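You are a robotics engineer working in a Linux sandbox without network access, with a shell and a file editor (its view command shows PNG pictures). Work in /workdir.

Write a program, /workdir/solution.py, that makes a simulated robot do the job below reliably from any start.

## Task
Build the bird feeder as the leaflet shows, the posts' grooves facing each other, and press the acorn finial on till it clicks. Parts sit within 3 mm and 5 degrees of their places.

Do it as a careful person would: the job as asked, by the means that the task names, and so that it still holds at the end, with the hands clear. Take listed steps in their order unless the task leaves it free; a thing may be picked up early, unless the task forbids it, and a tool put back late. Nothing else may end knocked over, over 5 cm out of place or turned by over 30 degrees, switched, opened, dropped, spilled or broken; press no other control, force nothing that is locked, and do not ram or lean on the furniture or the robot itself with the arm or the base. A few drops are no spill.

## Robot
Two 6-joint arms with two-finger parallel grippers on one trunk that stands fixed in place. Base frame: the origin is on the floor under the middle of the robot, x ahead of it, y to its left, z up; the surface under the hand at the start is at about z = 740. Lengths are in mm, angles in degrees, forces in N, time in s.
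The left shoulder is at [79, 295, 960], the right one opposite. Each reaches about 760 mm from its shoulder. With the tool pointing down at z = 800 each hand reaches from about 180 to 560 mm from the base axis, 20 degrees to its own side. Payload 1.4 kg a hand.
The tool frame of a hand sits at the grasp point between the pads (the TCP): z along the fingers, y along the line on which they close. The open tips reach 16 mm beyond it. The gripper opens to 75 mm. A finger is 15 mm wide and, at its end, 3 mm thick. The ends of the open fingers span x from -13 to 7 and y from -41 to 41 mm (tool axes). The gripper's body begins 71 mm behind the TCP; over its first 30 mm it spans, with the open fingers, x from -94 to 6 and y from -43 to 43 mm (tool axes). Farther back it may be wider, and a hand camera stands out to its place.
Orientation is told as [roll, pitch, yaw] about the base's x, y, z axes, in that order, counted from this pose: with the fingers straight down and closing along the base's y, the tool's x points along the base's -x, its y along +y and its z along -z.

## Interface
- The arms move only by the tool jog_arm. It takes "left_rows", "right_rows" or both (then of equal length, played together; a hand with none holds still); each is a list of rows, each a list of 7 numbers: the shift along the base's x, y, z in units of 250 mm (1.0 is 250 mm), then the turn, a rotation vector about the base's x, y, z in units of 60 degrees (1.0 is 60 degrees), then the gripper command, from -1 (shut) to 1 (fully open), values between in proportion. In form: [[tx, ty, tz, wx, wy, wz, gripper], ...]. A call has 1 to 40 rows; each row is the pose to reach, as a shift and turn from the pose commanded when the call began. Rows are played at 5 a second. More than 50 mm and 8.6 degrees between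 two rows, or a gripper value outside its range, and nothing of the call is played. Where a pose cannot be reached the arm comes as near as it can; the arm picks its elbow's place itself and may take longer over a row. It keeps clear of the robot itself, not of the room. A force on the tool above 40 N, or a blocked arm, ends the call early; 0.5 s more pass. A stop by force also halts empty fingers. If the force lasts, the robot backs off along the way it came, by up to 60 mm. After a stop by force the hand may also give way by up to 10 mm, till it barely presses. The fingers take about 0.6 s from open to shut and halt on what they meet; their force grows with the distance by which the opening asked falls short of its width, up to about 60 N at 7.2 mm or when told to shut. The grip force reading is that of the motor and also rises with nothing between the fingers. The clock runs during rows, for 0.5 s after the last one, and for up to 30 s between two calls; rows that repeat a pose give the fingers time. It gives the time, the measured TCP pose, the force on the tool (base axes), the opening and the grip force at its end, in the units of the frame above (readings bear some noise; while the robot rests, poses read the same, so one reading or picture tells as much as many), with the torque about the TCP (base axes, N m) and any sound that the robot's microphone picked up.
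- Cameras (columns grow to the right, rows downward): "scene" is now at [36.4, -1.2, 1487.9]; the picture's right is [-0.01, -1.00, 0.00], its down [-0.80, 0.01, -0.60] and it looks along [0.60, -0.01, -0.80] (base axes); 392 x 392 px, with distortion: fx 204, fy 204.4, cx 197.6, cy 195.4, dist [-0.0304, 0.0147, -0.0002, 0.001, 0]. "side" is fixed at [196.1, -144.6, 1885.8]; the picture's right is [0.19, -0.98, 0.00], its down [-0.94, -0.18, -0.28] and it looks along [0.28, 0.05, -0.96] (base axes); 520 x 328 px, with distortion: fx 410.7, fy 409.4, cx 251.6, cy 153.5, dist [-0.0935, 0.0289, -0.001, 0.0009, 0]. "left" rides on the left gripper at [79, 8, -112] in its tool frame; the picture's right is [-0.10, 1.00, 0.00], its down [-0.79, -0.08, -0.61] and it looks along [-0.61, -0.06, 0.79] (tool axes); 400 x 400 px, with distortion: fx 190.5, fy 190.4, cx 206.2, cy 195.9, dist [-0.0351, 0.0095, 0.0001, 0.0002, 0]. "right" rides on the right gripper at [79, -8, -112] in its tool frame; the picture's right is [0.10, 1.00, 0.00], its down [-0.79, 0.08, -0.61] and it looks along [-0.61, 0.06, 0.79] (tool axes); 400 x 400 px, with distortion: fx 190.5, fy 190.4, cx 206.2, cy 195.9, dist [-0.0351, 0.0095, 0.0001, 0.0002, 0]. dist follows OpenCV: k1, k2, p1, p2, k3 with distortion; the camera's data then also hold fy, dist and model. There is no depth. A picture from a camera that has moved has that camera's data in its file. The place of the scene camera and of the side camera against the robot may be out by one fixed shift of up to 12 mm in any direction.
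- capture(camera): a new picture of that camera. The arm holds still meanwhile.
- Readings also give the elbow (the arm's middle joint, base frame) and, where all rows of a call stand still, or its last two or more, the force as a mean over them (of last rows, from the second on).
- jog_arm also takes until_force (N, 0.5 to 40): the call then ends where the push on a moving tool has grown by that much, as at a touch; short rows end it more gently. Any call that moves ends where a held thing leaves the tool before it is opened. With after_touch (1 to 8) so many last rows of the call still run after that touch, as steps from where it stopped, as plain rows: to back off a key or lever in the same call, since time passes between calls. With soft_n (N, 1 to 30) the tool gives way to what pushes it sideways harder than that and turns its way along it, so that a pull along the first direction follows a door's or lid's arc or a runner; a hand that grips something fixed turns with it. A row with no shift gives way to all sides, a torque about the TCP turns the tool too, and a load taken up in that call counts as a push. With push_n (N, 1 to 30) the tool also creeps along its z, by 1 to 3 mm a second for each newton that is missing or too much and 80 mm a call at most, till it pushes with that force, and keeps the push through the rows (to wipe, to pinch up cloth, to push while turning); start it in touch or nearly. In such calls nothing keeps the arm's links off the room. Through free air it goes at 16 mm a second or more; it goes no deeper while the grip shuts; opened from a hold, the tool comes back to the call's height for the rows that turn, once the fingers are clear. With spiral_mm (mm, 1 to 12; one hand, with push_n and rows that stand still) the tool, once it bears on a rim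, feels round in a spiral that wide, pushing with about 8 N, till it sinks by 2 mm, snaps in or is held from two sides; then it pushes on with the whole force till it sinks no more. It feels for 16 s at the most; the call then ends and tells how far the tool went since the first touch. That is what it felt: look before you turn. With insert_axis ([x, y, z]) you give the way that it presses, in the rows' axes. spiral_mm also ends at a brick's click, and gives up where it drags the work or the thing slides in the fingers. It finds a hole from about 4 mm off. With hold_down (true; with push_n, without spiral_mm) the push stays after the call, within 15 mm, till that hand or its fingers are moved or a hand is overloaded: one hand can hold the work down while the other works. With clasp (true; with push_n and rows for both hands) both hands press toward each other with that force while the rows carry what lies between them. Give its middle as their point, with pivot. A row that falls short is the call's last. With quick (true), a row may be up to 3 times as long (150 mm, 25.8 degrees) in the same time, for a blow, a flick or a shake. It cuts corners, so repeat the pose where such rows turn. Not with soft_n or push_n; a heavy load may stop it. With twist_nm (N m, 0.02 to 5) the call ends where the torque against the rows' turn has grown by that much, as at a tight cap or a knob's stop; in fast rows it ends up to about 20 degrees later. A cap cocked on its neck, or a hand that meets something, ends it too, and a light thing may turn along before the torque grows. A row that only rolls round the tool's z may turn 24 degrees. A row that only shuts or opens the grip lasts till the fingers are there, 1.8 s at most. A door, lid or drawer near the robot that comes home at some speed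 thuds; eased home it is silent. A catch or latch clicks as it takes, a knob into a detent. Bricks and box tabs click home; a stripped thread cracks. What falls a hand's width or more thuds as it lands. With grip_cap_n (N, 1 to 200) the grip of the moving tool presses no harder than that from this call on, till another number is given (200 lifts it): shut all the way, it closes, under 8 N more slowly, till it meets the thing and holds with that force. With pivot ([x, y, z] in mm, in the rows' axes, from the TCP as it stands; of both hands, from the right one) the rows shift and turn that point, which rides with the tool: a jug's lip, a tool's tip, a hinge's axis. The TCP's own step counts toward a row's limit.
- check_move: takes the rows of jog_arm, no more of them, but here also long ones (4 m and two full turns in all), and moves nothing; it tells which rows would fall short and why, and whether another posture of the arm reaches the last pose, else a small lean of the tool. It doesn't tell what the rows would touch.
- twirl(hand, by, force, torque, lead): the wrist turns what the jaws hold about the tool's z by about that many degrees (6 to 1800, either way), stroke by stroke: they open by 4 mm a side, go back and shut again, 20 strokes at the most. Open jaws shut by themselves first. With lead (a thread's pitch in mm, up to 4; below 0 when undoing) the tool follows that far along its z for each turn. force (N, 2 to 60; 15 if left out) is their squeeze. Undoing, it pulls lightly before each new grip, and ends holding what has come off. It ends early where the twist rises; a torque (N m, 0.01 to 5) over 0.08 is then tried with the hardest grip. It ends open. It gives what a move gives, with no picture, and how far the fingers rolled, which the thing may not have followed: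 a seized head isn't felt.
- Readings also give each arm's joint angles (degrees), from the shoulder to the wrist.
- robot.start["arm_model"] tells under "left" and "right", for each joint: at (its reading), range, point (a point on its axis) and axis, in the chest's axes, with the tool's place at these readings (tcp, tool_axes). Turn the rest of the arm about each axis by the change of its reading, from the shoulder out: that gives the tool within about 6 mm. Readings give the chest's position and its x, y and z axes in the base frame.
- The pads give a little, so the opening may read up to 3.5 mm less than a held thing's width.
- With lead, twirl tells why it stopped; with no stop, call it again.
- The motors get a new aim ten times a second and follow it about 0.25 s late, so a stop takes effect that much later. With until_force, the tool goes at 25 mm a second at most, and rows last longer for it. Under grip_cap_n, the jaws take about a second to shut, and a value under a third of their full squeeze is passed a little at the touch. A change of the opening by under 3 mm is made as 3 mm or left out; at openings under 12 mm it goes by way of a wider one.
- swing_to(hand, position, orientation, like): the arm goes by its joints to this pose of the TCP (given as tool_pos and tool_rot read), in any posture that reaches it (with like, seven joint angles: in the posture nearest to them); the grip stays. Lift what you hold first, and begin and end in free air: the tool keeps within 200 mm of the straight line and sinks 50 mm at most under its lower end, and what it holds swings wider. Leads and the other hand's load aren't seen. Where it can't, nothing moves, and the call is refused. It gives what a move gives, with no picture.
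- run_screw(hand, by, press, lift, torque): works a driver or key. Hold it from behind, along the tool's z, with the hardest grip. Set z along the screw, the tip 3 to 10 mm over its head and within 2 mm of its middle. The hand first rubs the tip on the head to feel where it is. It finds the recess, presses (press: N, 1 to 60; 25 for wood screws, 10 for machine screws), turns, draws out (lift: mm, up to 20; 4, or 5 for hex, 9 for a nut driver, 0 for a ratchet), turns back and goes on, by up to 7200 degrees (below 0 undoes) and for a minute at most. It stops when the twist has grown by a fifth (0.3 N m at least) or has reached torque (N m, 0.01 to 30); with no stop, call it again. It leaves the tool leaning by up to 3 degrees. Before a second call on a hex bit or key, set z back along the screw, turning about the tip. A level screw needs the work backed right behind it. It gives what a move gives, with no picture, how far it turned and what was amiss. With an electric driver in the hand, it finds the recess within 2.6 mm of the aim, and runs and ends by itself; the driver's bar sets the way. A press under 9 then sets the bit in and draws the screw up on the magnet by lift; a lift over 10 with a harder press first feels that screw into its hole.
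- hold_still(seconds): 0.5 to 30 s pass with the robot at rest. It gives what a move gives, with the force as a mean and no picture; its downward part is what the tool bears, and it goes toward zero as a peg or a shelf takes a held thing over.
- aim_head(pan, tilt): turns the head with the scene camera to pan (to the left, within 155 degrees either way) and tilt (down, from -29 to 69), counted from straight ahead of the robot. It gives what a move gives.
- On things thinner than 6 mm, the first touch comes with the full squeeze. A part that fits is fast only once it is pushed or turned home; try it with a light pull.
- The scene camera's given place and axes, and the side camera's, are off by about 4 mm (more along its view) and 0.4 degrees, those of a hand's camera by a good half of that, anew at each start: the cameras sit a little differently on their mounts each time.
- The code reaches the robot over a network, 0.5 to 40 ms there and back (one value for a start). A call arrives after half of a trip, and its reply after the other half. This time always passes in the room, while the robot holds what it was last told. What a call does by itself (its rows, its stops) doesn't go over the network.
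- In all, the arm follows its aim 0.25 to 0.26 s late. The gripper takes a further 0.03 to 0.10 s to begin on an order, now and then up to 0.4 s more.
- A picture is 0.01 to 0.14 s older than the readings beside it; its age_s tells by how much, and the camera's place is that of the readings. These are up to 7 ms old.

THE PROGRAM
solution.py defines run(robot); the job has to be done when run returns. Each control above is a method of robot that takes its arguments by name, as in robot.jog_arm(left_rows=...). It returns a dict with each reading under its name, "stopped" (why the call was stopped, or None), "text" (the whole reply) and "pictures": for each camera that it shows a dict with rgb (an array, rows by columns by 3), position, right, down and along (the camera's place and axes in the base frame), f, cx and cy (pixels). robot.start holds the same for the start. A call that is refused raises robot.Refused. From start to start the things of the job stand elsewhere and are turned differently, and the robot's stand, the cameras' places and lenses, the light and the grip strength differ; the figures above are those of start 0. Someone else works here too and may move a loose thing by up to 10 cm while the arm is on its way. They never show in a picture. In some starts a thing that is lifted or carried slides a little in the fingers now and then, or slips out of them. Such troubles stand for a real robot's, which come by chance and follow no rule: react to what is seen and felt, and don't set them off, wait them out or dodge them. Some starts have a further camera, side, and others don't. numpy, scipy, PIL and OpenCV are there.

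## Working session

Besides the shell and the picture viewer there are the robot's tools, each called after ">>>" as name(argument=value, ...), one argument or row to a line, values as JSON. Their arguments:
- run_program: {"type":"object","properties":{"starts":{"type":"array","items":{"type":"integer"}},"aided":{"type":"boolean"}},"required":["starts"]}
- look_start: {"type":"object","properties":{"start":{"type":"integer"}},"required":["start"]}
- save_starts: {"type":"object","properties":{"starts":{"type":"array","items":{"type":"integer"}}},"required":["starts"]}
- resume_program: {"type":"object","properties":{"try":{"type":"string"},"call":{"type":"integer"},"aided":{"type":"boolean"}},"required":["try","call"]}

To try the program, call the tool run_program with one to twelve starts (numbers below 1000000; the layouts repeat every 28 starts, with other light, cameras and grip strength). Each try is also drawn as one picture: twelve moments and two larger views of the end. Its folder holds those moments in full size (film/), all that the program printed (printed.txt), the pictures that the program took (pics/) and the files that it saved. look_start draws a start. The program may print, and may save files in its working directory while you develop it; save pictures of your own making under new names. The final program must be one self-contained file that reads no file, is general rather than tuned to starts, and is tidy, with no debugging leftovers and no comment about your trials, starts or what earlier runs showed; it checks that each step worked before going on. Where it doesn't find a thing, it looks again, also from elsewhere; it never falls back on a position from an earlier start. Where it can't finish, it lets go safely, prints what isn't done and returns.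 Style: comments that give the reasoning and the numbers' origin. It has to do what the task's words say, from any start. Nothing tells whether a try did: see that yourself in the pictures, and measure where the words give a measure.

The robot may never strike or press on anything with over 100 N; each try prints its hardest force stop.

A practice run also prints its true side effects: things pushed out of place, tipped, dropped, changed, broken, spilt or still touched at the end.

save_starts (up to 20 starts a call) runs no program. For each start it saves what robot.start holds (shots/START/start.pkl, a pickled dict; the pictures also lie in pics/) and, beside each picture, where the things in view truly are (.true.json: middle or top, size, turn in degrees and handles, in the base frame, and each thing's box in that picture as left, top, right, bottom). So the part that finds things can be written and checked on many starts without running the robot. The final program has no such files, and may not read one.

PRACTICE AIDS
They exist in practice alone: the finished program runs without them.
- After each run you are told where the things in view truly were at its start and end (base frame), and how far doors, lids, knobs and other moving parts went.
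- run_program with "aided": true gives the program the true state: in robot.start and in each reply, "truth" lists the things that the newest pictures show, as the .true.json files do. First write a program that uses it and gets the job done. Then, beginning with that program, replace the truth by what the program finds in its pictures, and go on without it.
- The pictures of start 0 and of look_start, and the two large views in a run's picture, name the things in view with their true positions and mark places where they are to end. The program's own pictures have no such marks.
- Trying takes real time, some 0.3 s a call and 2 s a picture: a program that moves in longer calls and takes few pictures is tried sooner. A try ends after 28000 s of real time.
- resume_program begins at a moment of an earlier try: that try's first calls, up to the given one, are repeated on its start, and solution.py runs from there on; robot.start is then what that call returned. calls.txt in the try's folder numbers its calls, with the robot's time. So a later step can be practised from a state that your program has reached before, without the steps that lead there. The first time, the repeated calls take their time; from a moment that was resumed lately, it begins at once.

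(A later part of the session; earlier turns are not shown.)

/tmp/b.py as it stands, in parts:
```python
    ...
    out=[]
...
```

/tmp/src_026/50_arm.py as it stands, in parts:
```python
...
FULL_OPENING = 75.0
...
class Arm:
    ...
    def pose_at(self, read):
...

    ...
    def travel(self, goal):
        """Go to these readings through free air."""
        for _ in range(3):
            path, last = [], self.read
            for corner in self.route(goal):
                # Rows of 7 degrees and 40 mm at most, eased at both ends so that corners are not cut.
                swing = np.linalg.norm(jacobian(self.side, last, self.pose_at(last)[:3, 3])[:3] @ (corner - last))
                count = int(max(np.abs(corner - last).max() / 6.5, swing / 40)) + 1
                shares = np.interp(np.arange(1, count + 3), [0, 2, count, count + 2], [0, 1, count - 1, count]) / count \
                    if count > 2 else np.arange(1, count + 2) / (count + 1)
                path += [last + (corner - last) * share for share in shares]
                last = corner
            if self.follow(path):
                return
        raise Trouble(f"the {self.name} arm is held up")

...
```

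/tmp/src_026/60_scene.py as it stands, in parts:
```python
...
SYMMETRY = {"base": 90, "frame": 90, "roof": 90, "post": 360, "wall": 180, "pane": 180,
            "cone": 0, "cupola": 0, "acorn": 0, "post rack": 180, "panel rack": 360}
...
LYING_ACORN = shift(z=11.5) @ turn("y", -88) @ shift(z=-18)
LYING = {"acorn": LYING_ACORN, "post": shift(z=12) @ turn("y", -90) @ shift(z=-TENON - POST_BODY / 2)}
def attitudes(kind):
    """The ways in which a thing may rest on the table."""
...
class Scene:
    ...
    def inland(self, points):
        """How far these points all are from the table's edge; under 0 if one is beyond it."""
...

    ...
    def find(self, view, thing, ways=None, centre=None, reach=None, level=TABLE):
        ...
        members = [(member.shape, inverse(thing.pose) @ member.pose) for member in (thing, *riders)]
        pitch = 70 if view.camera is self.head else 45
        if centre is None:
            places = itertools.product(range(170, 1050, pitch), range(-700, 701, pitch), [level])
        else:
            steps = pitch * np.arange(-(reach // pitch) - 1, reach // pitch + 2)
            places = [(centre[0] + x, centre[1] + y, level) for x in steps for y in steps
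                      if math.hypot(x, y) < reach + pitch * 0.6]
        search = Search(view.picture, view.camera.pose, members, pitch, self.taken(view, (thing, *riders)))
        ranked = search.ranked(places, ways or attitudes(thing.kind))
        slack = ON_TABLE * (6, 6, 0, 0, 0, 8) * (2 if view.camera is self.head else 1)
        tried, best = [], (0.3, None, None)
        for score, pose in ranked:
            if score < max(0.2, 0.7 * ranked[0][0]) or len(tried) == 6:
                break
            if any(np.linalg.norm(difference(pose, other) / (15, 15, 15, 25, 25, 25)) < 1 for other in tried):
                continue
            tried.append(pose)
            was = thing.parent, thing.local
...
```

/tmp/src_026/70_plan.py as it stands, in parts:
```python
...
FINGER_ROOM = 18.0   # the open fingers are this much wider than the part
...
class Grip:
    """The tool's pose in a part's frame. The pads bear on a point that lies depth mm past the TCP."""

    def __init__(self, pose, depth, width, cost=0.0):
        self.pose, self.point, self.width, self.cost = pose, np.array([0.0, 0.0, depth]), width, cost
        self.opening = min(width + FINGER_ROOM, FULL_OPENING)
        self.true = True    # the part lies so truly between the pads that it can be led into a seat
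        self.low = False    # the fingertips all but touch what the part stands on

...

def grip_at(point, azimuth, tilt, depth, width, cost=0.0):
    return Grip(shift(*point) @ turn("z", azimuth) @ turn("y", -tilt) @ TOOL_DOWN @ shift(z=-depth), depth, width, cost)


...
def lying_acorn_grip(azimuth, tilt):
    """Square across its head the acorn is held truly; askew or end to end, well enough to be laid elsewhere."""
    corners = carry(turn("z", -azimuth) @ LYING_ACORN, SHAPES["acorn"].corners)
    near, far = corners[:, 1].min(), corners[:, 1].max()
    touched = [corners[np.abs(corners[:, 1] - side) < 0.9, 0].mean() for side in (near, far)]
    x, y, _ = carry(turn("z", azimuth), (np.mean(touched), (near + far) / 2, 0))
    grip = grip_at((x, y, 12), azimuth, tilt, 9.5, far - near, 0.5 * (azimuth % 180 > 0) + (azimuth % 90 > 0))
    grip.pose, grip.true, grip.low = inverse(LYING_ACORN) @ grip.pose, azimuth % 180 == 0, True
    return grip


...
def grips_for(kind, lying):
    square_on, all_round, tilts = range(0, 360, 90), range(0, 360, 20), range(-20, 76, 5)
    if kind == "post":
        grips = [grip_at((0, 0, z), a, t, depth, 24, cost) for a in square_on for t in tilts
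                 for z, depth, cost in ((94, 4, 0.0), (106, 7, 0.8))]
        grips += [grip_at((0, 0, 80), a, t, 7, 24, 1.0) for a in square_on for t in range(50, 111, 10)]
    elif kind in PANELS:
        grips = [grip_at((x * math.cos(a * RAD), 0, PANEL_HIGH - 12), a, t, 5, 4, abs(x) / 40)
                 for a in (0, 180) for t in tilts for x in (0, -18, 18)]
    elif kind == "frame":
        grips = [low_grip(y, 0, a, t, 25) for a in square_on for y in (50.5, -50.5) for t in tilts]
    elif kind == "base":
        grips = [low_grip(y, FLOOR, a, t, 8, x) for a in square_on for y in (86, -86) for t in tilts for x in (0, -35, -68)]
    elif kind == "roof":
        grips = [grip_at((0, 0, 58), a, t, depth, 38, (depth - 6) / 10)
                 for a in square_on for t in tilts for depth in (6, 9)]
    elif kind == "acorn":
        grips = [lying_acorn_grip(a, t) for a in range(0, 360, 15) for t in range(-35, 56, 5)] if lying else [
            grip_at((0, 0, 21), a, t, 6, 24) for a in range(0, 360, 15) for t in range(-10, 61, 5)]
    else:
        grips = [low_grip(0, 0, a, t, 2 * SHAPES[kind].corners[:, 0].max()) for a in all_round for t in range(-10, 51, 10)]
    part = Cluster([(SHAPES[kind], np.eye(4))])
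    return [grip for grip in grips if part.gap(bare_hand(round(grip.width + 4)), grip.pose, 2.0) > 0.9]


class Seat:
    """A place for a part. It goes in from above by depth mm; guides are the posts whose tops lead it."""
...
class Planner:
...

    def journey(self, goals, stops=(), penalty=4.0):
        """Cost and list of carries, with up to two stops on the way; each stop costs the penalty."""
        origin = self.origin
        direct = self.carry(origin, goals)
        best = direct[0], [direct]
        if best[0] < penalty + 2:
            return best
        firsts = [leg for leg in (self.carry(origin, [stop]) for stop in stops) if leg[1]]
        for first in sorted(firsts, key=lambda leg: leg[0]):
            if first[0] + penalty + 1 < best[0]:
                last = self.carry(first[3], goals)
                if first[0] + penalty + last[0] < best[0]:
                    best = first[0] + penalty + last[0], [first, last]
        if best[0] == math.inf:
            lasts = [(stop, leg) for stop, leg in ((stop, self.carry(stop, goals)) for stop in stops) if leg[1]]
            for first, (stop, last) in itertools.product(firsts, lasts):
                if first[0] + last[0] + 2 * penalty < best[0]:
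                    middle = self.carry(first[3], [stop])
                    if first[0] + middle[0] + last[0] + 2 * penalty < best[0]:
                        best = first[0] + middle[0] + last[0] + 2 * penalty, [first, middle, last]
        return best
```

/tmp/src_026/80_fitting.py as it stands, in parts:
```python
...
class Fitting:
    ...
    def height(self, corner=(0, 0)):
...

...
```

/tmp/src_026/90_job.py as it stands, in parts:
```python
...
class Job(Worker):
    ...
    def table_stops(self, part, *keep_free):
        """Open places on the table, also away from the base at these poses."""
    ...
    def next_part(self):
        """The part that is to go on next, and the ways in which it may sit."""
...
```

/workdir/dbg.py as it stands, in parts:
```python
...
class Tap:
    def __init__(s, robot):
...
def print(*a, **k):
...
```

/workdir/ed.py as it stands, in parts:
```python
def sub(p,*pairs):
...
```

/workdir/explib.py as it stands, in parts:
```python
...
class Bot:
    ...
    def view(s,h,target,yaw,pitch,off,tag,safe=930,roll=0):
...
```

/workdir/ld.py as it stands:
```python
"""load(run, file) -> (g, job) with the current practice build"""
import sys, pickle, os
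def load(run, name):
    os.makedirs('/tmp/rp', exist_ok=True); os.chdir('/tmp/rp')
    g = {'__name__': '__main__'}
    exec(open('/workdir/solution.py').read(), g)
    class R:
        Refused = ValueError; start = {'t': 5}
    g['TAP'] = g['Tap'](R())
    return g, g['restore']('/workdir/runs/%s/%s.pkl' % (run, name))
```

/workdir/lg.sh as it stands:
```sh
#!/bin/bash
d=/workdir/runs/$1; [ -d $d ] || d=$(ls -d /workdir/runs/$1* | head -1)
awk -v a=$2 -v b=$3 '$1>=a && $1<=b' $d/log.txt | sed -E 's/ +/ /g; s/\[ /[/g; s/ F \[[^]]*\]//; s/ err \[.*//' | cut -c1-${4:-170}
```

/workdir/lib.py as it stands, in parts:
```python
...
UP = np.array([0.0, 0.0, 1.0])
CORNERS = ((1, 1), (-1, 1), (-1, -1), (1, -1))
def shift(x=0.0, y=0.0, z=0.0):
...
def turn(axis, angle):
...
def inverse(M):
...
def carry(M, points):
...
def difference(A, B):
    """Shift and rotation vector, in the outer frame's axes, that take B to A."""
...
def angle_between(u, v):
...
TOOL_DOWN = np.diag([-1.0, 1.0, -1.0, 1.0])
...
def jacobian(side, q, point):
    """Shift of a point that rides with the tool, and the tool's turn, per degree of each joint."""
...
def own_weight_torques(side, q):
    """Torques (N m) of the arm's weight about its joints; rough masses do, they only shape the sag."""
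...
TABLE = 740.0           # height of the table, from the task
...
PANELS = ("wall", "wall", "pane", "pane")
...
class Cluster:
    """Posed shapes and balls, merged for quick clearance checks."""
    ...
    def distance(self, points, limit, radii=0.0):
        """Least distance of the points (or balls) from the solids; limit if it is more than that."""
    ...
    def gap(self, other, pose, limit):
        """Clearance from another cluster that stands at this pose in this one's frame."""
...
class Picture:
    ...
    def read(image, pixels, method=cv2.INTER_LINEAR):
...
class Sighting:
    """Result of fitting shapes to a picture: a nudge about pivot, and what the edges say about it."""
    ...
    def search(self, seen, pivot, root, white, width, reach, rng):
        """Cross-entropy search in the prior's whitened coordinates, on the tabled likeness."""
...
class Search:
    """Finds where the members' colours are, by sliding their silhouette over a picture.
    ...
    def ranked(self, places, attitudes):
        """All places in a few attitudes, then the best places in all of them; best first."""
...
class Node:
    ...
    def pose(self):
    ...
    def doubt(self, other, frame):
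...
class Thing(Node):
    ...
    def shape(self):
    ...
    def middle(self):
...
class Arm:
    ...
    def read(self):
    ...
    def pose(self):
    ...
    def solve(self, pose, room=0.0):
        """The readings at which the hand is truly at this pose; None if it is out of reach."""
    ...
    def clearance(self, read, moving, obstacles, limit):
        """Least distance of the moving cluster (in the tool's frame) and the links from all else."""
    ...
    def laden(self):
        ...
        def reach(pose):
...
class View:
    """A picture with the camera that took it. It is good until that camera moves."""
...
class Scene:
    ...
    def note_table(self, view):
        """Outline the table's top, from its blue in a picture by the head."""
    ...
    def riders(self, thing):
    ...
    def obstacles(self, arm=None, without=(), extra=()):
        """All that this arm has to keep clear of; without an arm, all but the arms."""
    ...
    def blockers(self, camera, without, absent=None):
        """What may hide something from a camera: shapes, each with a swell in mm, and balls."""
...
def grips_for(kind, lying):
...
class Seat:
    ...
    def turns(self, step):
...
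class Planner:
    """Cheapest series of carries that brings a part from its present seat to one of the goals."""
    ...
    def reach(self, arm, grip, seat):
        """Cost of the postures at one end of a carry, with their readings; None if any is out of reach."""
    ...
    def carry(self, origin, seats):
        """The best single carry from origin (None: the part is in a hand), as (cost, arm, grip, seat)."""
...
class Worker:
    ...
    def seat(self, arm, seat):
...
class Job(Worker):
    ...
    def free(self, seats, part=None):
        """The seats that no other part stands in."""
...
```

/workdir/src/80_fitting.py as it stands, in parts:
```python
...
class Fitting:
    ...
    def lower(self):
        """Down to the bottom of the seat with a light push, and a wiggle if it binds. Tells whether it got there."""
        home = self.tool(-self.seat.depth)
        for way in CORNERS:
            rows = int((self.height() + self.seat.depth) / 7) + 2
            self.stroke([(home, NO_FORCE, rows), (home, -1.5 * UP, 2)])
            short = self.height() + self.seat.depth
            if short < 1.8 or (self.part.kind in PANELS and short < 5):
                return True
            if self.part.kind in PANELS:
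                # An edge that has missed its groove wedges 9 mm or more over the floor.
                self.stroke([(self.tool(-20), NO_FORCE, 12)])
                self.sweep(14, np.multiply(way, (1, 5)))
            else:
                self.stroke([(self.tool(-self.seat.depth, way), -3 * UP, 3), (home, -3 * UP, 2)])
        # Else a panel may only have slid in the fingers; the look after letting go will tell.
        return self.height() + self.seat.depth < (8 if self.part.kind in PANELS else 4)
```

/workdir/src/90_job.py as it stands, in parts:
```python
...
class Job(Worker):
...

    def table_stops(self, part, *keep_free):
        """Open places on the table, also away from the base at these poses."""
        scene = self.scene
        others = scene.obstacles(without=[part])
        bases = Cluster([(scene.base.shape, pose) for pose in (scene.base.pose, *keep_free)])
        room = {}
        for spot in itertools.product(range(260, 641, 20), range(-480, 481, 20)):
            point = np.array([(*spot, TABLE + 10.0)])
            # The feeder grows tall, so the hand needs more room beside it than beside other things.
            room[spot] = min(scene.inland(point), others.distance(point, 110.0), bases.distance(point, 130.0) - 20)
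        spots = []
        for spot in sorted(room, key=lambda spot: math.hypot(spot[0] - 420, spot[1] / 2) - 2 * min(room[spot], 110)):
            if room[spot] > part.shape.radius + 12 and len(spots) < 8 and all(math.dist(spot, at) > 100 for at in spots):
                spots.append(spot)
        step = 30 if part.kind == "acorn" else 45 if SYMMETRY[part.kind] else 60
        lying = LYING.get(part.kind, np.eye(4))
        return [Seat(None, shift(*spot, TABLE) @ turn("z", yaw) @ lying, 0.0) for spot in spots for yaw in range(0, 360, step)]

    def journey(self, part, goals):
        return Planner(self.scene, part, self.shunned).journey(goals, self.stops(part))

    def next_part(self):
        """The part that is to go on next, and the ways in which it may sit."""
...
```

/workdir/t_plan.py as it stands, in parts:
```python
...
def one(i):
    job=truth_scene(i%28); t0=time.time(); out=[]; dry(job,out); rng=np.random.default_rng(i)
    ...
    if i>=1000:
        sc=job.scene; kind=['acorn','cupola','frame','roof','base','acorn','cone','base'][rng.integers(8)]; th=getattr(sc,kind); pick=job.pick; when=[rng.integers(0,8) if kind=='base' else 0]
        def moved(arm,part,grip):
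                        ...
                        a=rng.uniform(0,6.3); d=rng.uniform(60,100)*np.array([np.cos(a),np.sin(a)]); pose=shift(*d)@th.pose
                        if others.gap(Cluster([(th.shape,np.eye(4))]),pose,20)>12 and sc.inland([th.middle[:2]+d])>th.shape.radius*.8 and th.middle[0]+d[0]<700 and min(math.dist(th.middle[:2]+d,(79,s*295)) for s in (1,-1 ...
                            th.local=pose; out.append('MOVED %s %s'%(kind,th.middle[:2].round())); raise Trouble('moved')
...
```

```bash
cd /workdir && cat > /tmp/a.py <<'EOF'
import sys; sys.path.insert(0,'/workdir')
from ld import load
for call,n in ((207,58),(214,61)):
    g,job=load('026_start27','tr_%d'%call); globals().update({k:v for k,v in g.items() if not k.startswith('__')})
    sc=job.scene; S=pickle.load(open('/workdir/runs/026_start27/shots.pkl','rb')); arm=sc.right
    v=View(Picture(S[n][1][1],arm.grey),arm.camera); rack=sc.panel_rack
    members=[(t.shape,t.pose) for t in [rack,*sc.riders(rack),sc.acorn]]
    pivot=arm.camera.pose[:3,3]; best=None
    for k in range(6):
        s=Sighting(v.picture,arm.camera.pose,members,*sc.blockers(arm.camera,[rack,*sc.riders(rack),sc.acorn]),pivot,np.diag([8.,8,8,2,2,2])**2,sc.rng)
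        if best is None or s.score>best.score: best=s
    print(call,'%.2f'%best.edge_share,'camera off',-best.step, 'doubt',rack.doubt(arm.camera,shift(*rack.middle)))
    J=jacobian(-1,arm.read,pivot); print('  joints',np.linalg.solve(J.T@np.diag([1,1,1,30,30,30])@J+np.eye(6)*.5,J.T@np.diag([1,1,1,30,30,30])@-best.step), 'torques',own_weight_torques(-1,arm.read))
    print(arm.clearance(arm.read,arm.laden(),sc.obstacles(arm),60.))
EOF
python3 /tmp/a.py 2>&1 | tail -12
```

```text
207 0.77 camera off [ -6.6  -7.4 -13.   -1.1   1.5   0.8] doubt [1.1 1.  0.8 0.2 0.2 0.2]
  joints [-0.2 -0.6  3.5  0.   0.6  1.1] torques [ 0.  13.9  6.   0.8 -0.4 -0. ]
46.934447917863395
214 0.72 camera off [-7.  -8.4 -9.5 -1.5  1.4  0.1] doubt [1.1 1.  0.8 0.2 0.2 0.2]
  joints [-0.2 -0.7  3.1  0.3 -0.2  0.5] torques [ 0.  13.9  6.   0.8 -0.4 -0. ]
43.641488806565356
```

```bash
cd /workdir && cat > /tmp/mv2.py <<'EOF'
import glob,re,math,os
for f in sorted(glob.glob('/workdir/runs/02[136]_*/log.txt')):
    L=open(f).read().split('\n'); q=''
    for i,l in enumerate(L):
        m=re.search(r'travel (\w) .* q (\[.*?\])',l)
        if m: q=m.group(1)+re.sub(' +',' ',m.group(2))
        if re.search(r'confirm [a-z ]+ False',l) and 'TROUBLE' in L[i+1]:
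            k=re.search(r'confirm ([a-z ]+) False (\S+)',l)
            nxt=next((x for x in L[i:] if 'find '+k.group(1)+' True' in x or 'RECOVER sits' in x),'')
            prv=next((x for x in L[i::-1] if 'find '+k.group(1)+' True' in x or 'PICK '+k.group(1) in x or 'DRAGGED' in x and k.group(1)=='base'),'')
            P=[[float(v) for v in re.search(r'\[(.*?)\]',x).group(1).split()][:2] if '[' in x else [0,0] for x in (prv,nxt)]
            if math.dist(*P)<25: print(f.split('/')[3],l.split()[0],k.group(1),k.group(2),'d%d'%math.dist(*P),q)
EOF
python3 /tmp/mv2.py | head -30; python3 - <<'EOF'
import pickle,glob,sys,numpy as np
sys.path.insert(0,'/workdir')
from lib import *
R=[]
for f in glob.glob('/workdir/runs/02[36]_*/moves.pkl'):
    for m in pickle.load(open(f,'rb')):
        if sum(m['seen'].values())>500: R.append((m['motors'][2],np.linalg.norm(difference(m['slop'],np.eye(4))[:3])))
R=np.array(R)
for a,b in ((15,24),(24,28),(28,32),(32,40),(40,60),(60,180)):
    s=R[(R[:,0]>=a)&(R[:,0]<b),1]; print(a,b,len(s),np.percentile(s,[50,90,100]).round(1) if len(s) else '')
EOF
```

```text
021_start15 322 base 229/0.95/0.15/7 d2 r[33.5 42.5 54.1 49.3 -5.1 -4.6]
021_start9 154 base 2952/0.89/0.94/47 d1 l[-53.4 22.3 104.5 31.4 31.7 48.6]
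023_start16 285 base 126/0.63/0.37/2 d1 r[ 39.5 40.4 56.4 49.4 -12.4 -21.4]
023_start16 293 base 198/0.76/0.30/0 d0 r[ 39.4 40. 56.4 49.5 -11.9 -21.2]
026_start24 15 cone 206/0.39/0.85/3 d4 r[-54.6 50. 64.1 39.8 -11.7 -26.1]
026_start25 289 base 171/0.48/0.81/1 d0 r[ 46.5 46.5 50.6 44.8 -23. -21.2]
026_start27 207 panel rack 1532/0.31/0.66/2 d5 r[37.8 64.4 26.2 59.1 37.5 51. ]
026_start27 214 panel rack 1666/0.43/0.82/9 d1 r[38.1 64.7 26.6 58.9 37.3 50.2]
15 24 3 [1.6 2.2 2.4]
24 28 5 [0.8 1.6 1.7]
28 32 11 [0.9 1.3 1.6]
32 40 60 [1.1 1.9 3.6]
40 60 388 [0.9 1.8 4.2]
60 180 1872 [0.7 1.5 4. ]
```

```bash
cd /workdir && cat > /tmp/e1.py <<'EOF'
from ed import sub
sub('src/50_arm.py', '''                swing = np.linalg.norm(jacobian(self.side, last, self.pose_at(last)[:3, 3])[:3] @ (corner - last))
''', '''                swing = max(np.linalg.norm(jacobian(self.side, q, self.pose_at(q)[:3, 3])[:3] @ (corner - last))
                            for q in (last, corner))
''')
sub('src/60_scene.py', '''        ranked = search.ranked(places, ways or attitudes(thing.kind))
''', '''        ranked = [(score, pose) for score, pose in search.ranked(places, ways or attitudes(thing.kind))
                  if self.inland([pose[:3, 3]]) > -25]
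''', '''        search = Search(view.picture''', '''        places = [place for place in places if self.inland([place]) > -pitch]
        search = Search(view.picture''')
sub('src/80_fitting.py', '''        for way in CORNERS:
            rows = int(''', '''        for attempt, way in enumerate(CORNERS):
            rows = int(''', '''            if short < 1.8 or (self.part.kind in PANELS and short < 5):
                return True
''', '''            # A panel that keeps stopping a little short has slid in the fingers; the look after letting go will tell.
            if short < (5 + 1.5 * attempt if self.part.kind in PANELS else 1.8):
                return True
''', '''        # Else a panel may only have slid in the fingers; the look after letting go will tell.
        return self.height() + self.seat.depth < (8 if self.part.kind in PANELS else 4)
''', '''        return self.height() + self.seat.depth < 4
''', '5 + 1.5 * attempt', '5 + attempt')
sub('src/70_plan.py', '''                 for a in square_on for t in tilts for depth in (6, 9)]
''', '''                 for a in square_on for t in tilts for depth in (6, 9)]
        # By its pin the roof can be fetched from 20 to 70 mm farther off, but it hangs askew there.
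        grips += [grip_at((0, 0, 82), a, t, 10, 8, 2.0, False) for a in range(0, 360, 10) for t in (65, 70, 75, 80)]
''', '''    def __init__(self, pose, depth, width, cost=0.0):
        self.pose, self.point, self.width, self.cost = pose, np.array([0.0, 0.0, depth]), width, cost
        self.opening = min(width + FINGER_ROOM, FULL_OPENING)
        self.true = True    # the part lies''', '''    def __init__(self, pose, depth, width, cost, true):
        self.pose, self.point, self.width, self.cost = pose, np.array([0.0, 0.0, depth]), width, cost
        self.opening = min(width + FINGER_ROOM, FULL_OPENING)
        self.true = true    # the part lies''',
'''def grip_at(point, azimuth, tilt, depth, width, cost=0.0):
    return Grip(shift(*point) @ turn("z", azimuth) @ turn("y", -tilt) @ TOOL_DOWN @ shift(z=-depth), depth, width, cost)
''', '''def grip_at(point, azimuth, tilt, depth, width, cost=0.0, true=True):
    pose = shift(*point) @ turn("z", azimuth) @ turn("y", -tilt) @ TOOL_DOWN @ shift(z=-depth)
    return Grip(pose, depth, width, cost, true)
''', '''    grip = grip_at((x, y, 12), azimuth, tilt, 9.5, far - near, 0.5 * (azimuth % 180 > 0) + (azimuth % 90 > 0))
    grip.pose, grip.true, grip.low = inverse(LYING_ACORN) @ grip.pose, azimuth % 180 == 0, True
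''', '''    across = azimuth % 180 == 0
    grip = grip_at((x, y, 12), azimuth, tilt, 9.5, far - near, 0.5 * (not across) + (azimuth % 90 > 0), across)
    grip.pose, grip.low = inverse(LYING_ACORN) @ grip.pose, True
''')
old = open('src/90_job.py').read()
a = old.index('    def table_stops(self')
b = old.index('    def journey(self')
new = '''    def table_stops(self, part, *keep_free):
        """Open places on the table, also away from the base at these poses."""
        scene = self.scene
        others, body = scene.obstacles(without=[part]), Cluster([(part.shape, np.eye(4))])
        bases = Cluster([(scene.base.shape, pose) for pose in (scene.base.pose, *keep_free)])
        room = {}
        for spot in itertools.product(range(260, 701, 20), range(-500, 501, 20)):
            point = np.array([(*spot, TABLE + 10.0)])
            # The feeder grows tall, so the hand needs more room beside it than beside other things.
            room[spot] = min(scene.inland(point), others.distance(point, 130.0), bases.distance(point, 150.0) - 20)
        # Beyond the part's own size, room counts for more than nearness up to a hand's width.
        least, ample = min(part.shape.radius + 12, 95), max(110, part.shape.radius + 10)
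        spots = []
        for spot in sorted(room, key=lambda spot: math.hypot(spot[0] - 420, spot[1] / 2) - 2 * min(room[spot], ample)):
            if room[spot] > least and len(spots) < 8 and all(math.dist(spot, at) > 100 for at in spots):
                spots.append(spot)
        step = 30 if part.kind == "acorn" else 15 if part.kind == "roof" else 45 if SYMMETRY[part.kind] else 60
        lying = LYING.get(part.kind, np.eye(4))
        poses = [shift(*spot, TABLE) @ turn("z", yaw) @ lying for spot in spots for yaw in range(0, 360, step)]
        return [Seat(None, pose, 0.0) for pose in poses if others.gap(body, pose, 12.0) >= 12]

'''
open('src/90_job.py', 'w').write(old[:a] + new + old[b:])
EOF
python3 /tmp/e1.py && ./build.sh dbg.py prog.py && cat > /tmp/a.py <<'EOF'
import sys; sys.path.insert(0,'/workdir')
from ld import load
g,job=load('026_start32','tr_293'); globals().update({k:v for k,v in g.items() if not k.startswith('__')})
sc=job.scene; t0=time.time(); part,goals=job.next_part(); print(len(job.table_stops(sc.roof)))
c,legs=job.journey(part,goals); print(c,time.time()-t0)
for l in legs: print(l[0],l[1].name,angle_between(l[2].pose[:3,2],-UP),l[2].width,l[3].pose[:3,3])
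EOF
python3 /tmp/a.py; python3 /tmp/b.py | head -4
```

```text
180
10.492654909830941 1.973280668258667
5.106171362990637 right 65.0 8 [ 540. -500.  740.]
1.3864835468403043 right 25.000000000000004 38 [448.7 -31.5 868.4]Traceback (most recent call last):
  File "/tmp/b.py", line 3, in <module>
    job=truth_scene(0); sc=job.scene
  File "/workdir/t_plan.py", line 4, in truth_scene
    sc.find(v,sc.leaflet); sc.note_table(v); x0=float(sc.table_top[:,0,0].min())+3; sc.table_top=np.float32([[x0,-640],[x0+700,-640],[x0+700,640],[x0,640]])
    ~~~~~~~^^^^^^^^^^^^^^
  File "/workdir/lib.py", line 1390, in find
    places = [place for place in places if self.inland([place]) > -pitch]
                                           ~~~~~~~~~~~^^^^^^^^^
  File "/workdir/lib.py", line 1285, in inland
    return min(cv2.pointPolygonTest(self.table_top, (float(x), float(y)), True) for x, y, *_ in points)
  File "/workdir/lib.py", line 1285, in <genexpr>
    return min(cv2.pointPolygonTest(self.table_top, (float(x), float(y)), True) for x, y, *_ in points)
               ~~~~~~~~~~~~~~~~~~~~^^^^^^^^^^^^^^^^^^^^^^^^^^^^^^^^^^^^^^^^^^^^
cv2.error: OpenCV(4.12.0) /io/opencv/modules/imgproc/src/geometry.cpp:105: error: (-215:Assertion failed) total >= 0 && (depth == CV_32S || depth == CV_32F) in function 'pointPolygonTest'
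```

```bash
cd /workdir && sed -i 's/sc.find(v,sc.leaflet); sc.note_table(v);/sc.note_table(v); sc.find(v,sc.leaflet);/' t_plan.py && cat > /tmp/d.py <<'EOF'
import pickle,glob,sys,re,types; sys.path.insert(0,'/workdir')
from lib import *
for d in sorted(glob.glob('/workdir/runs/02[136]_*')):
    P=Picture(pickle.load(open(d+'/shots.pkl','rb'))[0][1][1]); sc=types.SimpleNamespace()
    Scene.note_table(sc,View(P,types.SimpleNamespace(pose=P.reported))); T=sc.table_top[:,0]
    F=[(m.group(1),[float(v) for v in m.group(2).split()]) for m in re.finditer(r'^ +3 .*find ([a-z ]+) True \S+ \[(.*?)\]',open(d+'/log.txt').read(),re.M)]
    M=sorted((round(Scene.inland(sc,[p])),k) for k,p in F)
    print(d[-7:],len(F),T.min(0).round(),T.max(0).round(),M[:3])
EOF
python3 /tmp/d.py
```

```text
_start1 9 [ 267. -620.] [973. 675.] [(73, 'panel rack'), (125, 'frame'), (146, 'base')]
start14 9 [ 271. -710.] [975. 594.] [(47, 'cupola'), (123, 'panel rack'), (128, 'leaflet')]
start15 9 [ 328. -606.] [1029.  700.] [(52, 'cone'), (87, 'panel rack'), (95, 'frame')]
_start6 9 [ 225. -760.] [933. 546.] [(106, 'cupola'), (123, 'base'), (130, 'leaflet')]
_start8 9 [ 270. -710.] [971. 594.] [(62, 'cupola'), (63, 'cone'), (102, 'panel rack')]
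_start9 9 [ 220. -704.] [926. 603.] [(110, 'acorn'), (132, 'frame'), (147, 'leaflet')]
start10 9 [ 183. -658.] [879. 638.] [(99, 'panel rack'), (109, 'leaflet'), (126, 'frame')]
start11 9 [ 277. -609.] [983. 688.] [(65, 'acorn'), (106, 'panel rack'), (125, 'frame')]
start12 9 [ 275. -705.] [979. 595.] [(95, 'frame'), (132, 'acorn'), (143, 'leaflet')]
start13 9 [ 174. -616.] [877. 679.] [(40, 'cupola'), (58, 'acorn'), (114, 'frame')]
start16 9 [ 271. -600.] [969. 691.] [(76, 'cupola'), (114, 'frame'), (124, 'leaflet')]
start17 9 [ 274. -649.] [984. 651.] [(54, 'cupola'), (82, 'frame'), (100, 'panel rack')]
start18 9 [ 271. -658.] [972. 650.] [(67, 'acorn'), (77, 'frame'), (135, 'panel rack')]
start19 9 [ 280. -671.] [996. 649.] [(49, 'acorn'), (111, 'frame'), (128, 'panel rack')]
start20 9 [ 223. -706.] [926. 588.] [(58, 'cupola'), (63, 'cone'), (80, 'panel rack')]
start22 9 [ 330. -707.] [1034.  602.] [(43, 'cone'), (66, 'acorn'), (82, 'panel rack')]
start27 9 [ 323. -743.] [1026.  554.] [(67, 'cone'), (96, 'frame'), (110, 'cupola')]
_start5 9 [ 275. -652.] [976. 650.] [(73, 'frame'), (129, 'leaflet'), (135, 'base')]
start21 9 [ 173. -715.] [879. 588.] [(95, 'frame'), (132, 'cupola'), (140, 'leaflet')]
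start22 9 [ 331. -707.] [1034.  602.] [(42, 'cone'), (67, 'acorn'), (82, 'panel rack')]
start23 9 [ 225. -671.] [931. 638.] [(94, 'frame'), (117, 'leaflet'), (151, 'base')]
start24 9 [ 223. -774.] [938. 544.] [(-15, 'cone'), (44, 'acorn'), (117, 'frame')]
start25 9 [ 271. -617.] [971. 676.] [(74, 'acorn'), (102, 'panel rack'), (116, 'cupola')]
start27 9 [ 323. -743.] [1026.  554.] [(67, 'cone'), (95, 'frame'), (110, 'cupola')]
start28 9 [ 270. -701.] [965. 593.] [(100, 'panel rack'), (111, 'leaflet'), (144, 'cupola')]
start29 9 [ 275. -614.] [982. 683.] [(71, 'panel rack'), (123, 'frame'), (143, 'base')]
start30 9 [ 192. -658.] [888. 639.] [(98, 'panel rack'), (140, 'frame'), (159, 'leaflet')]
start31 9 [ 279. -692.] [983. 600.] [(65, 'cone'), (71, 'frame'), (152, 'leaflet')]
start32 9 [ 277. -713.] [995. 595.] [(85, 'panel rack'), (89, 'cupola'), (139, 'leaflet')]
start54 9 [ 185. -721.] [888. 587.] [(80, 'cupola'), (107, 'frame'), (122, 'panel rack')]
```

```bash
cd /workdir && python3 - <<'EOF'
from ed import sub
sub('src/60_scene.py','if self.inland([pose[:3, 3]]) > -25]','if self.inland([pose[:3, 3]]) > 0]')
sub('t_plan.py'," and th.middle[0]+d[0]<700 and min(math.dist(th.middle[:2]+d,(79,s*295)) for s in (1,-1))<max(620,min(math.dist(th.middle[:2],(79,s*295)) for s in (1,-1))):",":",
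 "['acorn','cupola','frame','roof','base','acorn','cone','base']","['acorn','cupola','frame','roof','roof','cone','cone','base']")
EOF
./build.sh dbg.py prog.py; python3 /tmp/b.py | head -4; nohup python3 t_plan.py $(seq 2000 2279) > /tmp/plan5.txt 2>&1 &
```

```text
cone [(120, 670)]
cupola [(120, 670)]
frame [(100, 670), (100, 680), (100, 680), (100, 670)]
roof [(120, 740), (110, 740), (120, 740), (110, 740)]
```

>>> resume_program(
  try="026_start32",
  call=293,
)

```text
start 32: the program ran to its end; ended at 831 s after 97 calls; force stops 0; side effects: none; picture: runs/027_start32/film.png
truly, at the start (base frame, mm): feeder base middle [446.0, -40.0, 758.0], turned -1.0 degrees; seed cone middle [628.0, -173.0, 758.0], turned -121.0 degrees; grooved post middle [606.0, 275.0, 813.0], turned -78.0 degrees; grooved post middle [619.0, 216.0, 813.0], turned -78.0 degrees; grooved post middle [631.0, 158.0, 813.0], turned -78.0 degrees; grooved post middle [643.0, 99.0, 813.0], turned -78.0 degrees; port wall middle [376.0, 327.0, 797.0], turned -10.0 degrees; window pane middle [355.0, 208.0, 797.0], turned -10.0 degrees; port wall middle [365.0, 267.0, 797.0], turned -10.0 degrees; window pane middle [345.0, 149.0, 797.0], turned -10.0 degrees; top frame middle [459.0, -355.0, 746.0], turned -112.0 degrees; feeder roof middle [716.0, -363.0, 787.0], turned -126.0 degrees; round cupola roof middle [361.0, -196.0, 749.0], turned -124.0 degrees; acorn finial middle [592.0, -41.0, 752.0], turned -1.0 degrees; panel rack middle [360.0, 238.0, 754.0], turned -100.0 degrees; post rack middle [625.0, 187.0, 753.0], turned -78.0 degrees
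truly, at the end (base frame, mm): feeder base middle [446.0, -40.0, 758.0], turned -1.0 degrees; seed cone middle [445.0, -40.0, 782.0], turned -100.0 degrees; grooved post middle [495.0, -91.0, 811.0], turned 90.0 degrees; grooved post middle [497.0, 9.0, 811.0], turned 179.0 degrees; grooved post middle [395.0, -90.0, 811.0], turned -1.0 degrees; grooved post middle [397.0, 11.0, 811.0], turned -92.0 degrees; port wall middle [496.0, -42.0, 813.0], turned -92.0 degrees; window pane middle [446.0, 10.0, 813.0], turned -2.0 degrees; port wall middle [396.0, -40.0, 813.0], turned -92.0 degrees; window pane middle [444.0, -91.0, 813.0], turned -1.0 degrees; top frame middle [445.0, -41.0, 870.0], turned -91.0 degrees; feeder roof middle [445.0, -41.0, 915.0], turned -92.0 degrees; round cupola roof middle [445.0, -42.0, 943.0], turned -163.0 degrees; acorn finial middle [445.0, -41.0, 970.0], turned 130.0 degrees; panel rack middle [360.0, 238.0, 754.0], turned -100.0 degrees
resumed /workdir/runs/026_start32/ck_10.key 0.0
The feeder is built, and the acorn has clicked.
calls 390 pics 24 sim 831 real 290 cpu 12
```

```bash
cd /workdir && ./sm.sh 027_start32 | cut -c1-200; ./lg.sh 027_start32 293 316 150 | grep -v " pic " | head -40; sleep 400; grep -c . /tmp/plan5.txt; grep FAILED /tmp/plan5.txt | sed -E 's/^([0-9]+) .*(MOVED [^|]*).*(FAILED.*)/\1 \2 \3/' | cut -c1-160
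```

```text
== /workdir/runs/027_start32

293 roof r65 home [-0.8 0.4 0. ] [ 0. 0. -0.2]
306 roof r25 - + home [-0.2 0.2 0.2] [0.1 0.2 0.7] ck334
334 cupola r30 + home [ 0.6 -0.3 -0.3] [-0.1 0.1 -0. ] ck350
350 acorn r48 2nd + home [-0.2 0. 0. ] [-0.7 0.2 -0. ] ck372
    372  PRESS
    385  !! None ['heard: snap']
    389  PRESSED True
 293 0.0 PICK roof right tilt 65 [781.5 -329.3 786.7]
 294 658.1 travel r [730.8 -323.5 842.6] q [-1.5 61. 66.3 -10.7 -3.6 0.3]
 295 658.1 confirm roof True 1241/0.85/0.95/10 
 296 660.0 line r miss [1.1 0. 0.3] 
 297 660.0 confirm roof True 1382/0.80/0.95/2 
 298 661.9 line r miss [1. -0.8 1.1] 
 299 663.5 grip 0 gap 7.2 
 300 665.2 line r miss [-2.2 0. -1. ] 
 300 665.2 SEAT roof [540. -500. 740.]
 301 669.0 travel r [529.5 -497.5 845.6] q [-25.9 33. 120.4 -36. 10.4 7.2]
 302 669.0 confirm roof True 1293/0.84/0.97/1 rel [-1.1 -1.4 20.7] [-0.4 0.2 -0.1] gap 7.2 doubt [1.2, 1.8, 0.8, 0.2, 0.3, 0.3]
 303 671.2 stroke False corner [-0.6 0.3 0.4] rel [-0.6 0.3 0.4] [0.1 0.1 -0. ] gap 7.2
 303 671.2 LOWER roof True
 304 672.7 grip 26.0 gap 26.4 rel [0. 0. 0.] [0. 0. 0.] gap 26.4
 305 674.5 line r miss [-0.4 0.6 1.5] rel [0. 0. 0.] [0. 0. 0.] gap 26.4 
 306 674.5 confirm roof True 1252/0.84/0.95/10 rel [-0.8 0.4 0. ] [0. 0. -0.2] gap 26.4 doubt [1.1, 1.5, 0.0, 0.0, 0.0, 0.3]
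 306 674.5 SEATED rel [-0.8 0.4 0. ] [0. 0. -0.2] gap 26.4
 306 674.5 PICK roof right tilt 25 [539.7 -499.2 787. ]
 307 679.2 travel r [523.2 -483. 845.6] q [-20.3 45.4 72.7 39.9 -10. -19.6]
 308 679.2 confirm roof True 1445/0.89/0.98/10 
 309 680.9 line r miss [3.3 -0.1 3. ] 
 310 682.0 line r miss [1.4 -0.7 3.2] 
 311 683.2 line r miss [0.7 -0.5 1.9] 
 312 683.2 confirm roof True 1525/0.85/0.98/3 
 313 684.7 line r miss [3.5 0. 2.1] 
 314 685.8 line r miss [-4.2 1.9 -3.4] 
 315 687.0 line r miss [0.8 0.1 -1.2] 
 316 688.5 grip 0 gap 37.8 
253
2066 8s con r19|DRAG r9 0,-30,-14 3.2>1.9|pos l34|pos r25|pos r50|pos l29|pos r19|pos l29|wal l50|wal r50|wal l50|wal r45|pan r39|FAILED no hand can bring the p
2144 MOVED cone [734. 193.] FAILED no hand can bring the cone to its place
2150 10s con r19|DRAG r14 0,-30,-14 3.0>1.9|pos l34|pos r19|pos r19|pos r50|pos l34|pos r19|pos l34|wal l54|wal r45|wal l54|wal r45|pan r39|FAILED no hand can b
2185 MOVED acorn [538. -20.] FAILED no hand can bring the acorn to its place
2226 MOVED cone [704.  26.] FAILED no hand can bring the cone to its place
```

```bash
cd /workdir && sleep 45; grep -c . /tmp/plan5.txt; grep FAILED /tmp/plan5.txt | cut -c1-330; awk '$1%28==22' /tmp/plan5.txt /tmp/plan4.txt | grep -o "^[0-9]*\|DRAG[^|]*\|MOVED[^|]*" | tr '\n' ' ' | cut -c1-1500
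```

```text
262
2066 8s con r19|DRAG r9 0,-30,-14 3.2>1.9|pos l34|pos r25|pos r50|pos l29|pos r19|pos l29|wal l50|wal r50|wal l50|wal r45|pan r39|FAILED no hand can bring the pane to its place
2144 370s MOVED cone [734. 193.]|FAILED no hand can bring the cone to its place
2150 10s con r19|DRAG r14 0,-30,-14 3.0>1.9|pos l34|pos r19|pos r19|pos r50|pos l34|pos r19|pos l34|wal l54|wal r45|wal l54|wal r45|pan r39|FAILED no hand can bring the pane to its place
2185 22s con l29|pos l19|pos r14|pos l25|pos l19|pos l19|wal l45|wal l25|pan r29|pan l25|fra r9|roo r39|cup r39|MOVED acorn [538. -20.]|FAILED no hand can bring the acorn to its place
2226 39s MOVED cone [704.  26.]|FAILED no hand can bring the cone to its place
2010 MOVED cone [ 358. -264.] DRAG r14 -80,0,-29 4.1>1.2 2038 MOVED cone [ 379. -278.] DRAG r14 -80,-30,45 4.0>1.1 2066 DRAG r9 0,-30,-14 3.2>1.9 2094 MOVED cone [ 369. -263.] DRAG r19 -80,-30,45 4.7>1.1 2122 DRAG r9 -80,0,-29 3.3>1.2 MOVED roof [ 727. -482.] 2150 DRAG r14 0,-30,-14 3.0>1.9 2178 MOVED cone [ 383. -282.] DRAG r14 -80,0,-29 3.8>1.2 2206 DRAG r14 -80,0,-29 3.6>1.2 MOVED roof [ 698. -427.] 2234 MOVED cone [ 372. -270.] DRAG r14 -80,0,-29 3.8>1.2 22 DRAG r14 -80,0,-29 3.8>1.2 50 DRAG r14 -80,0,-29 3.9>1.3 1002 MOVED cone [ 371. -259.] DRAG r14 -80,-30,-45 6.0>1.1 1030 MOVED cupola [ 395. -205.] DRAG r19 -25,-30,-29 6.0>1.6 1058 DRAG r14 -80,-30,-45 3.6>1.1 MOVED base [441. -47.] DRAG l59 40,-60,0 1.1>1.1 1086 MOVED acorn [414. -57.] DRAG r14 -80,0,-29 3.6>1.2 1114 MOVED acorn [ 360. -169.] DRAG r14 -80,0,-14 3.5>1.4 1142 MOVED cone [ 353. -244.] DRAG r14 -80,0,-29 3.8>1.2 
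```

```bash
cd /workdir; grep -c . /tmp/plan5.txt; grep -c FAILED /tmp/plan5.txt; cat > /tmp/e.py <<'EOF'
import sys; sys.path.insert(0,'/workdir')
import t_plan
from t_plan import *
i=int(sys.argv[1])
o=Job.next_part
def np_(job):
    r=o(job); sc=job.scene
    if r[0].kind=='pane':
        sides=job.sides(); free=job.free(sides)
        for p in sc.panels:
            if not p.fitted:
                for s in free:
                    P=Planner(sc,p); d=P.carry(P.origin,s.turns(180))
                    print(p.middle[:2].round(),s.pose[:2,3].round(),'direct %.1f'%d[0],d[1] and d[1].name,'journey %.1f'%job.journey(p,s.turns(180))[0], [(a.name[0],sum(bool(P.reach(a,g,t)) and P.room(a,g,t)<99 for g in grips_for('pane',False))) for t in (P.origin,s) for a in sc.arms])
        print()
    return r
Job.next_part=np_
s=Job.slide_base
def sb(job,seats,wanted=lambda:True):
    print('slide',len(seats),[(difference(x.pose,job.scene.base.pose)[[0,1,5]].round().tolist(),round(x.cost,1)) for x in seats[:6]]); return s(job,seats,wanted)
Job.slide_base=sb
print(one(i))
EOF
python3 /tmp/e.py 2066 | cut -c1-300
```

```text
280
5
slide 3 [([0.0, -30.0, -15.0], np.float64(-4.5)), ([-25.0, 0.0, 0.0], np.float64(-2.4)), ([40.0, -30.0, -15.0], np.float64(-1.9))]
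[407. 222.] [575. -50.] direct 3.3 left journey 3.3 [('l', np.int64(50)), ('r', np.int64(9)), ('l', np.int64(3)), ('r', np.int64(5))]
[407. 222.] [ 543. -144.] direct inf None journey 10.1 [('l', np.int64(50)), ('r', np.int64(9)), ('l', 0), ('r', np.int64(17))]
[404. 162.] [575. -50.] direct 2.8 right journey 2.8 [('l', np.int64(53)), ('r', np.int64(28)), ('l', np.int64(3)), ('r', np.int64(5))]
[404. 162.] [ 543. -144.] direct 2.3 right journey 2.3 [('l', np.int64(53)), ('r', np.int64(28)), ('l', 0), ('r', np.int64(17))]

[407. 222.] [ 543. -144.] direct inf None journey inf [('l', np.int64(50)), ('r', np.int64(9)), ('l', 0), ('r', np.int64(17))]

slide 0 []
2066 12s con r19|DRAG r9 0,-30,-14 3.2>1.9|pos l34|pos r25|pos r50|pos l29|pos r19|pos l29|wal l50|wal r50|wal l50|wal r45|pan r39|FAILED no hand can bring the pane to its place
```

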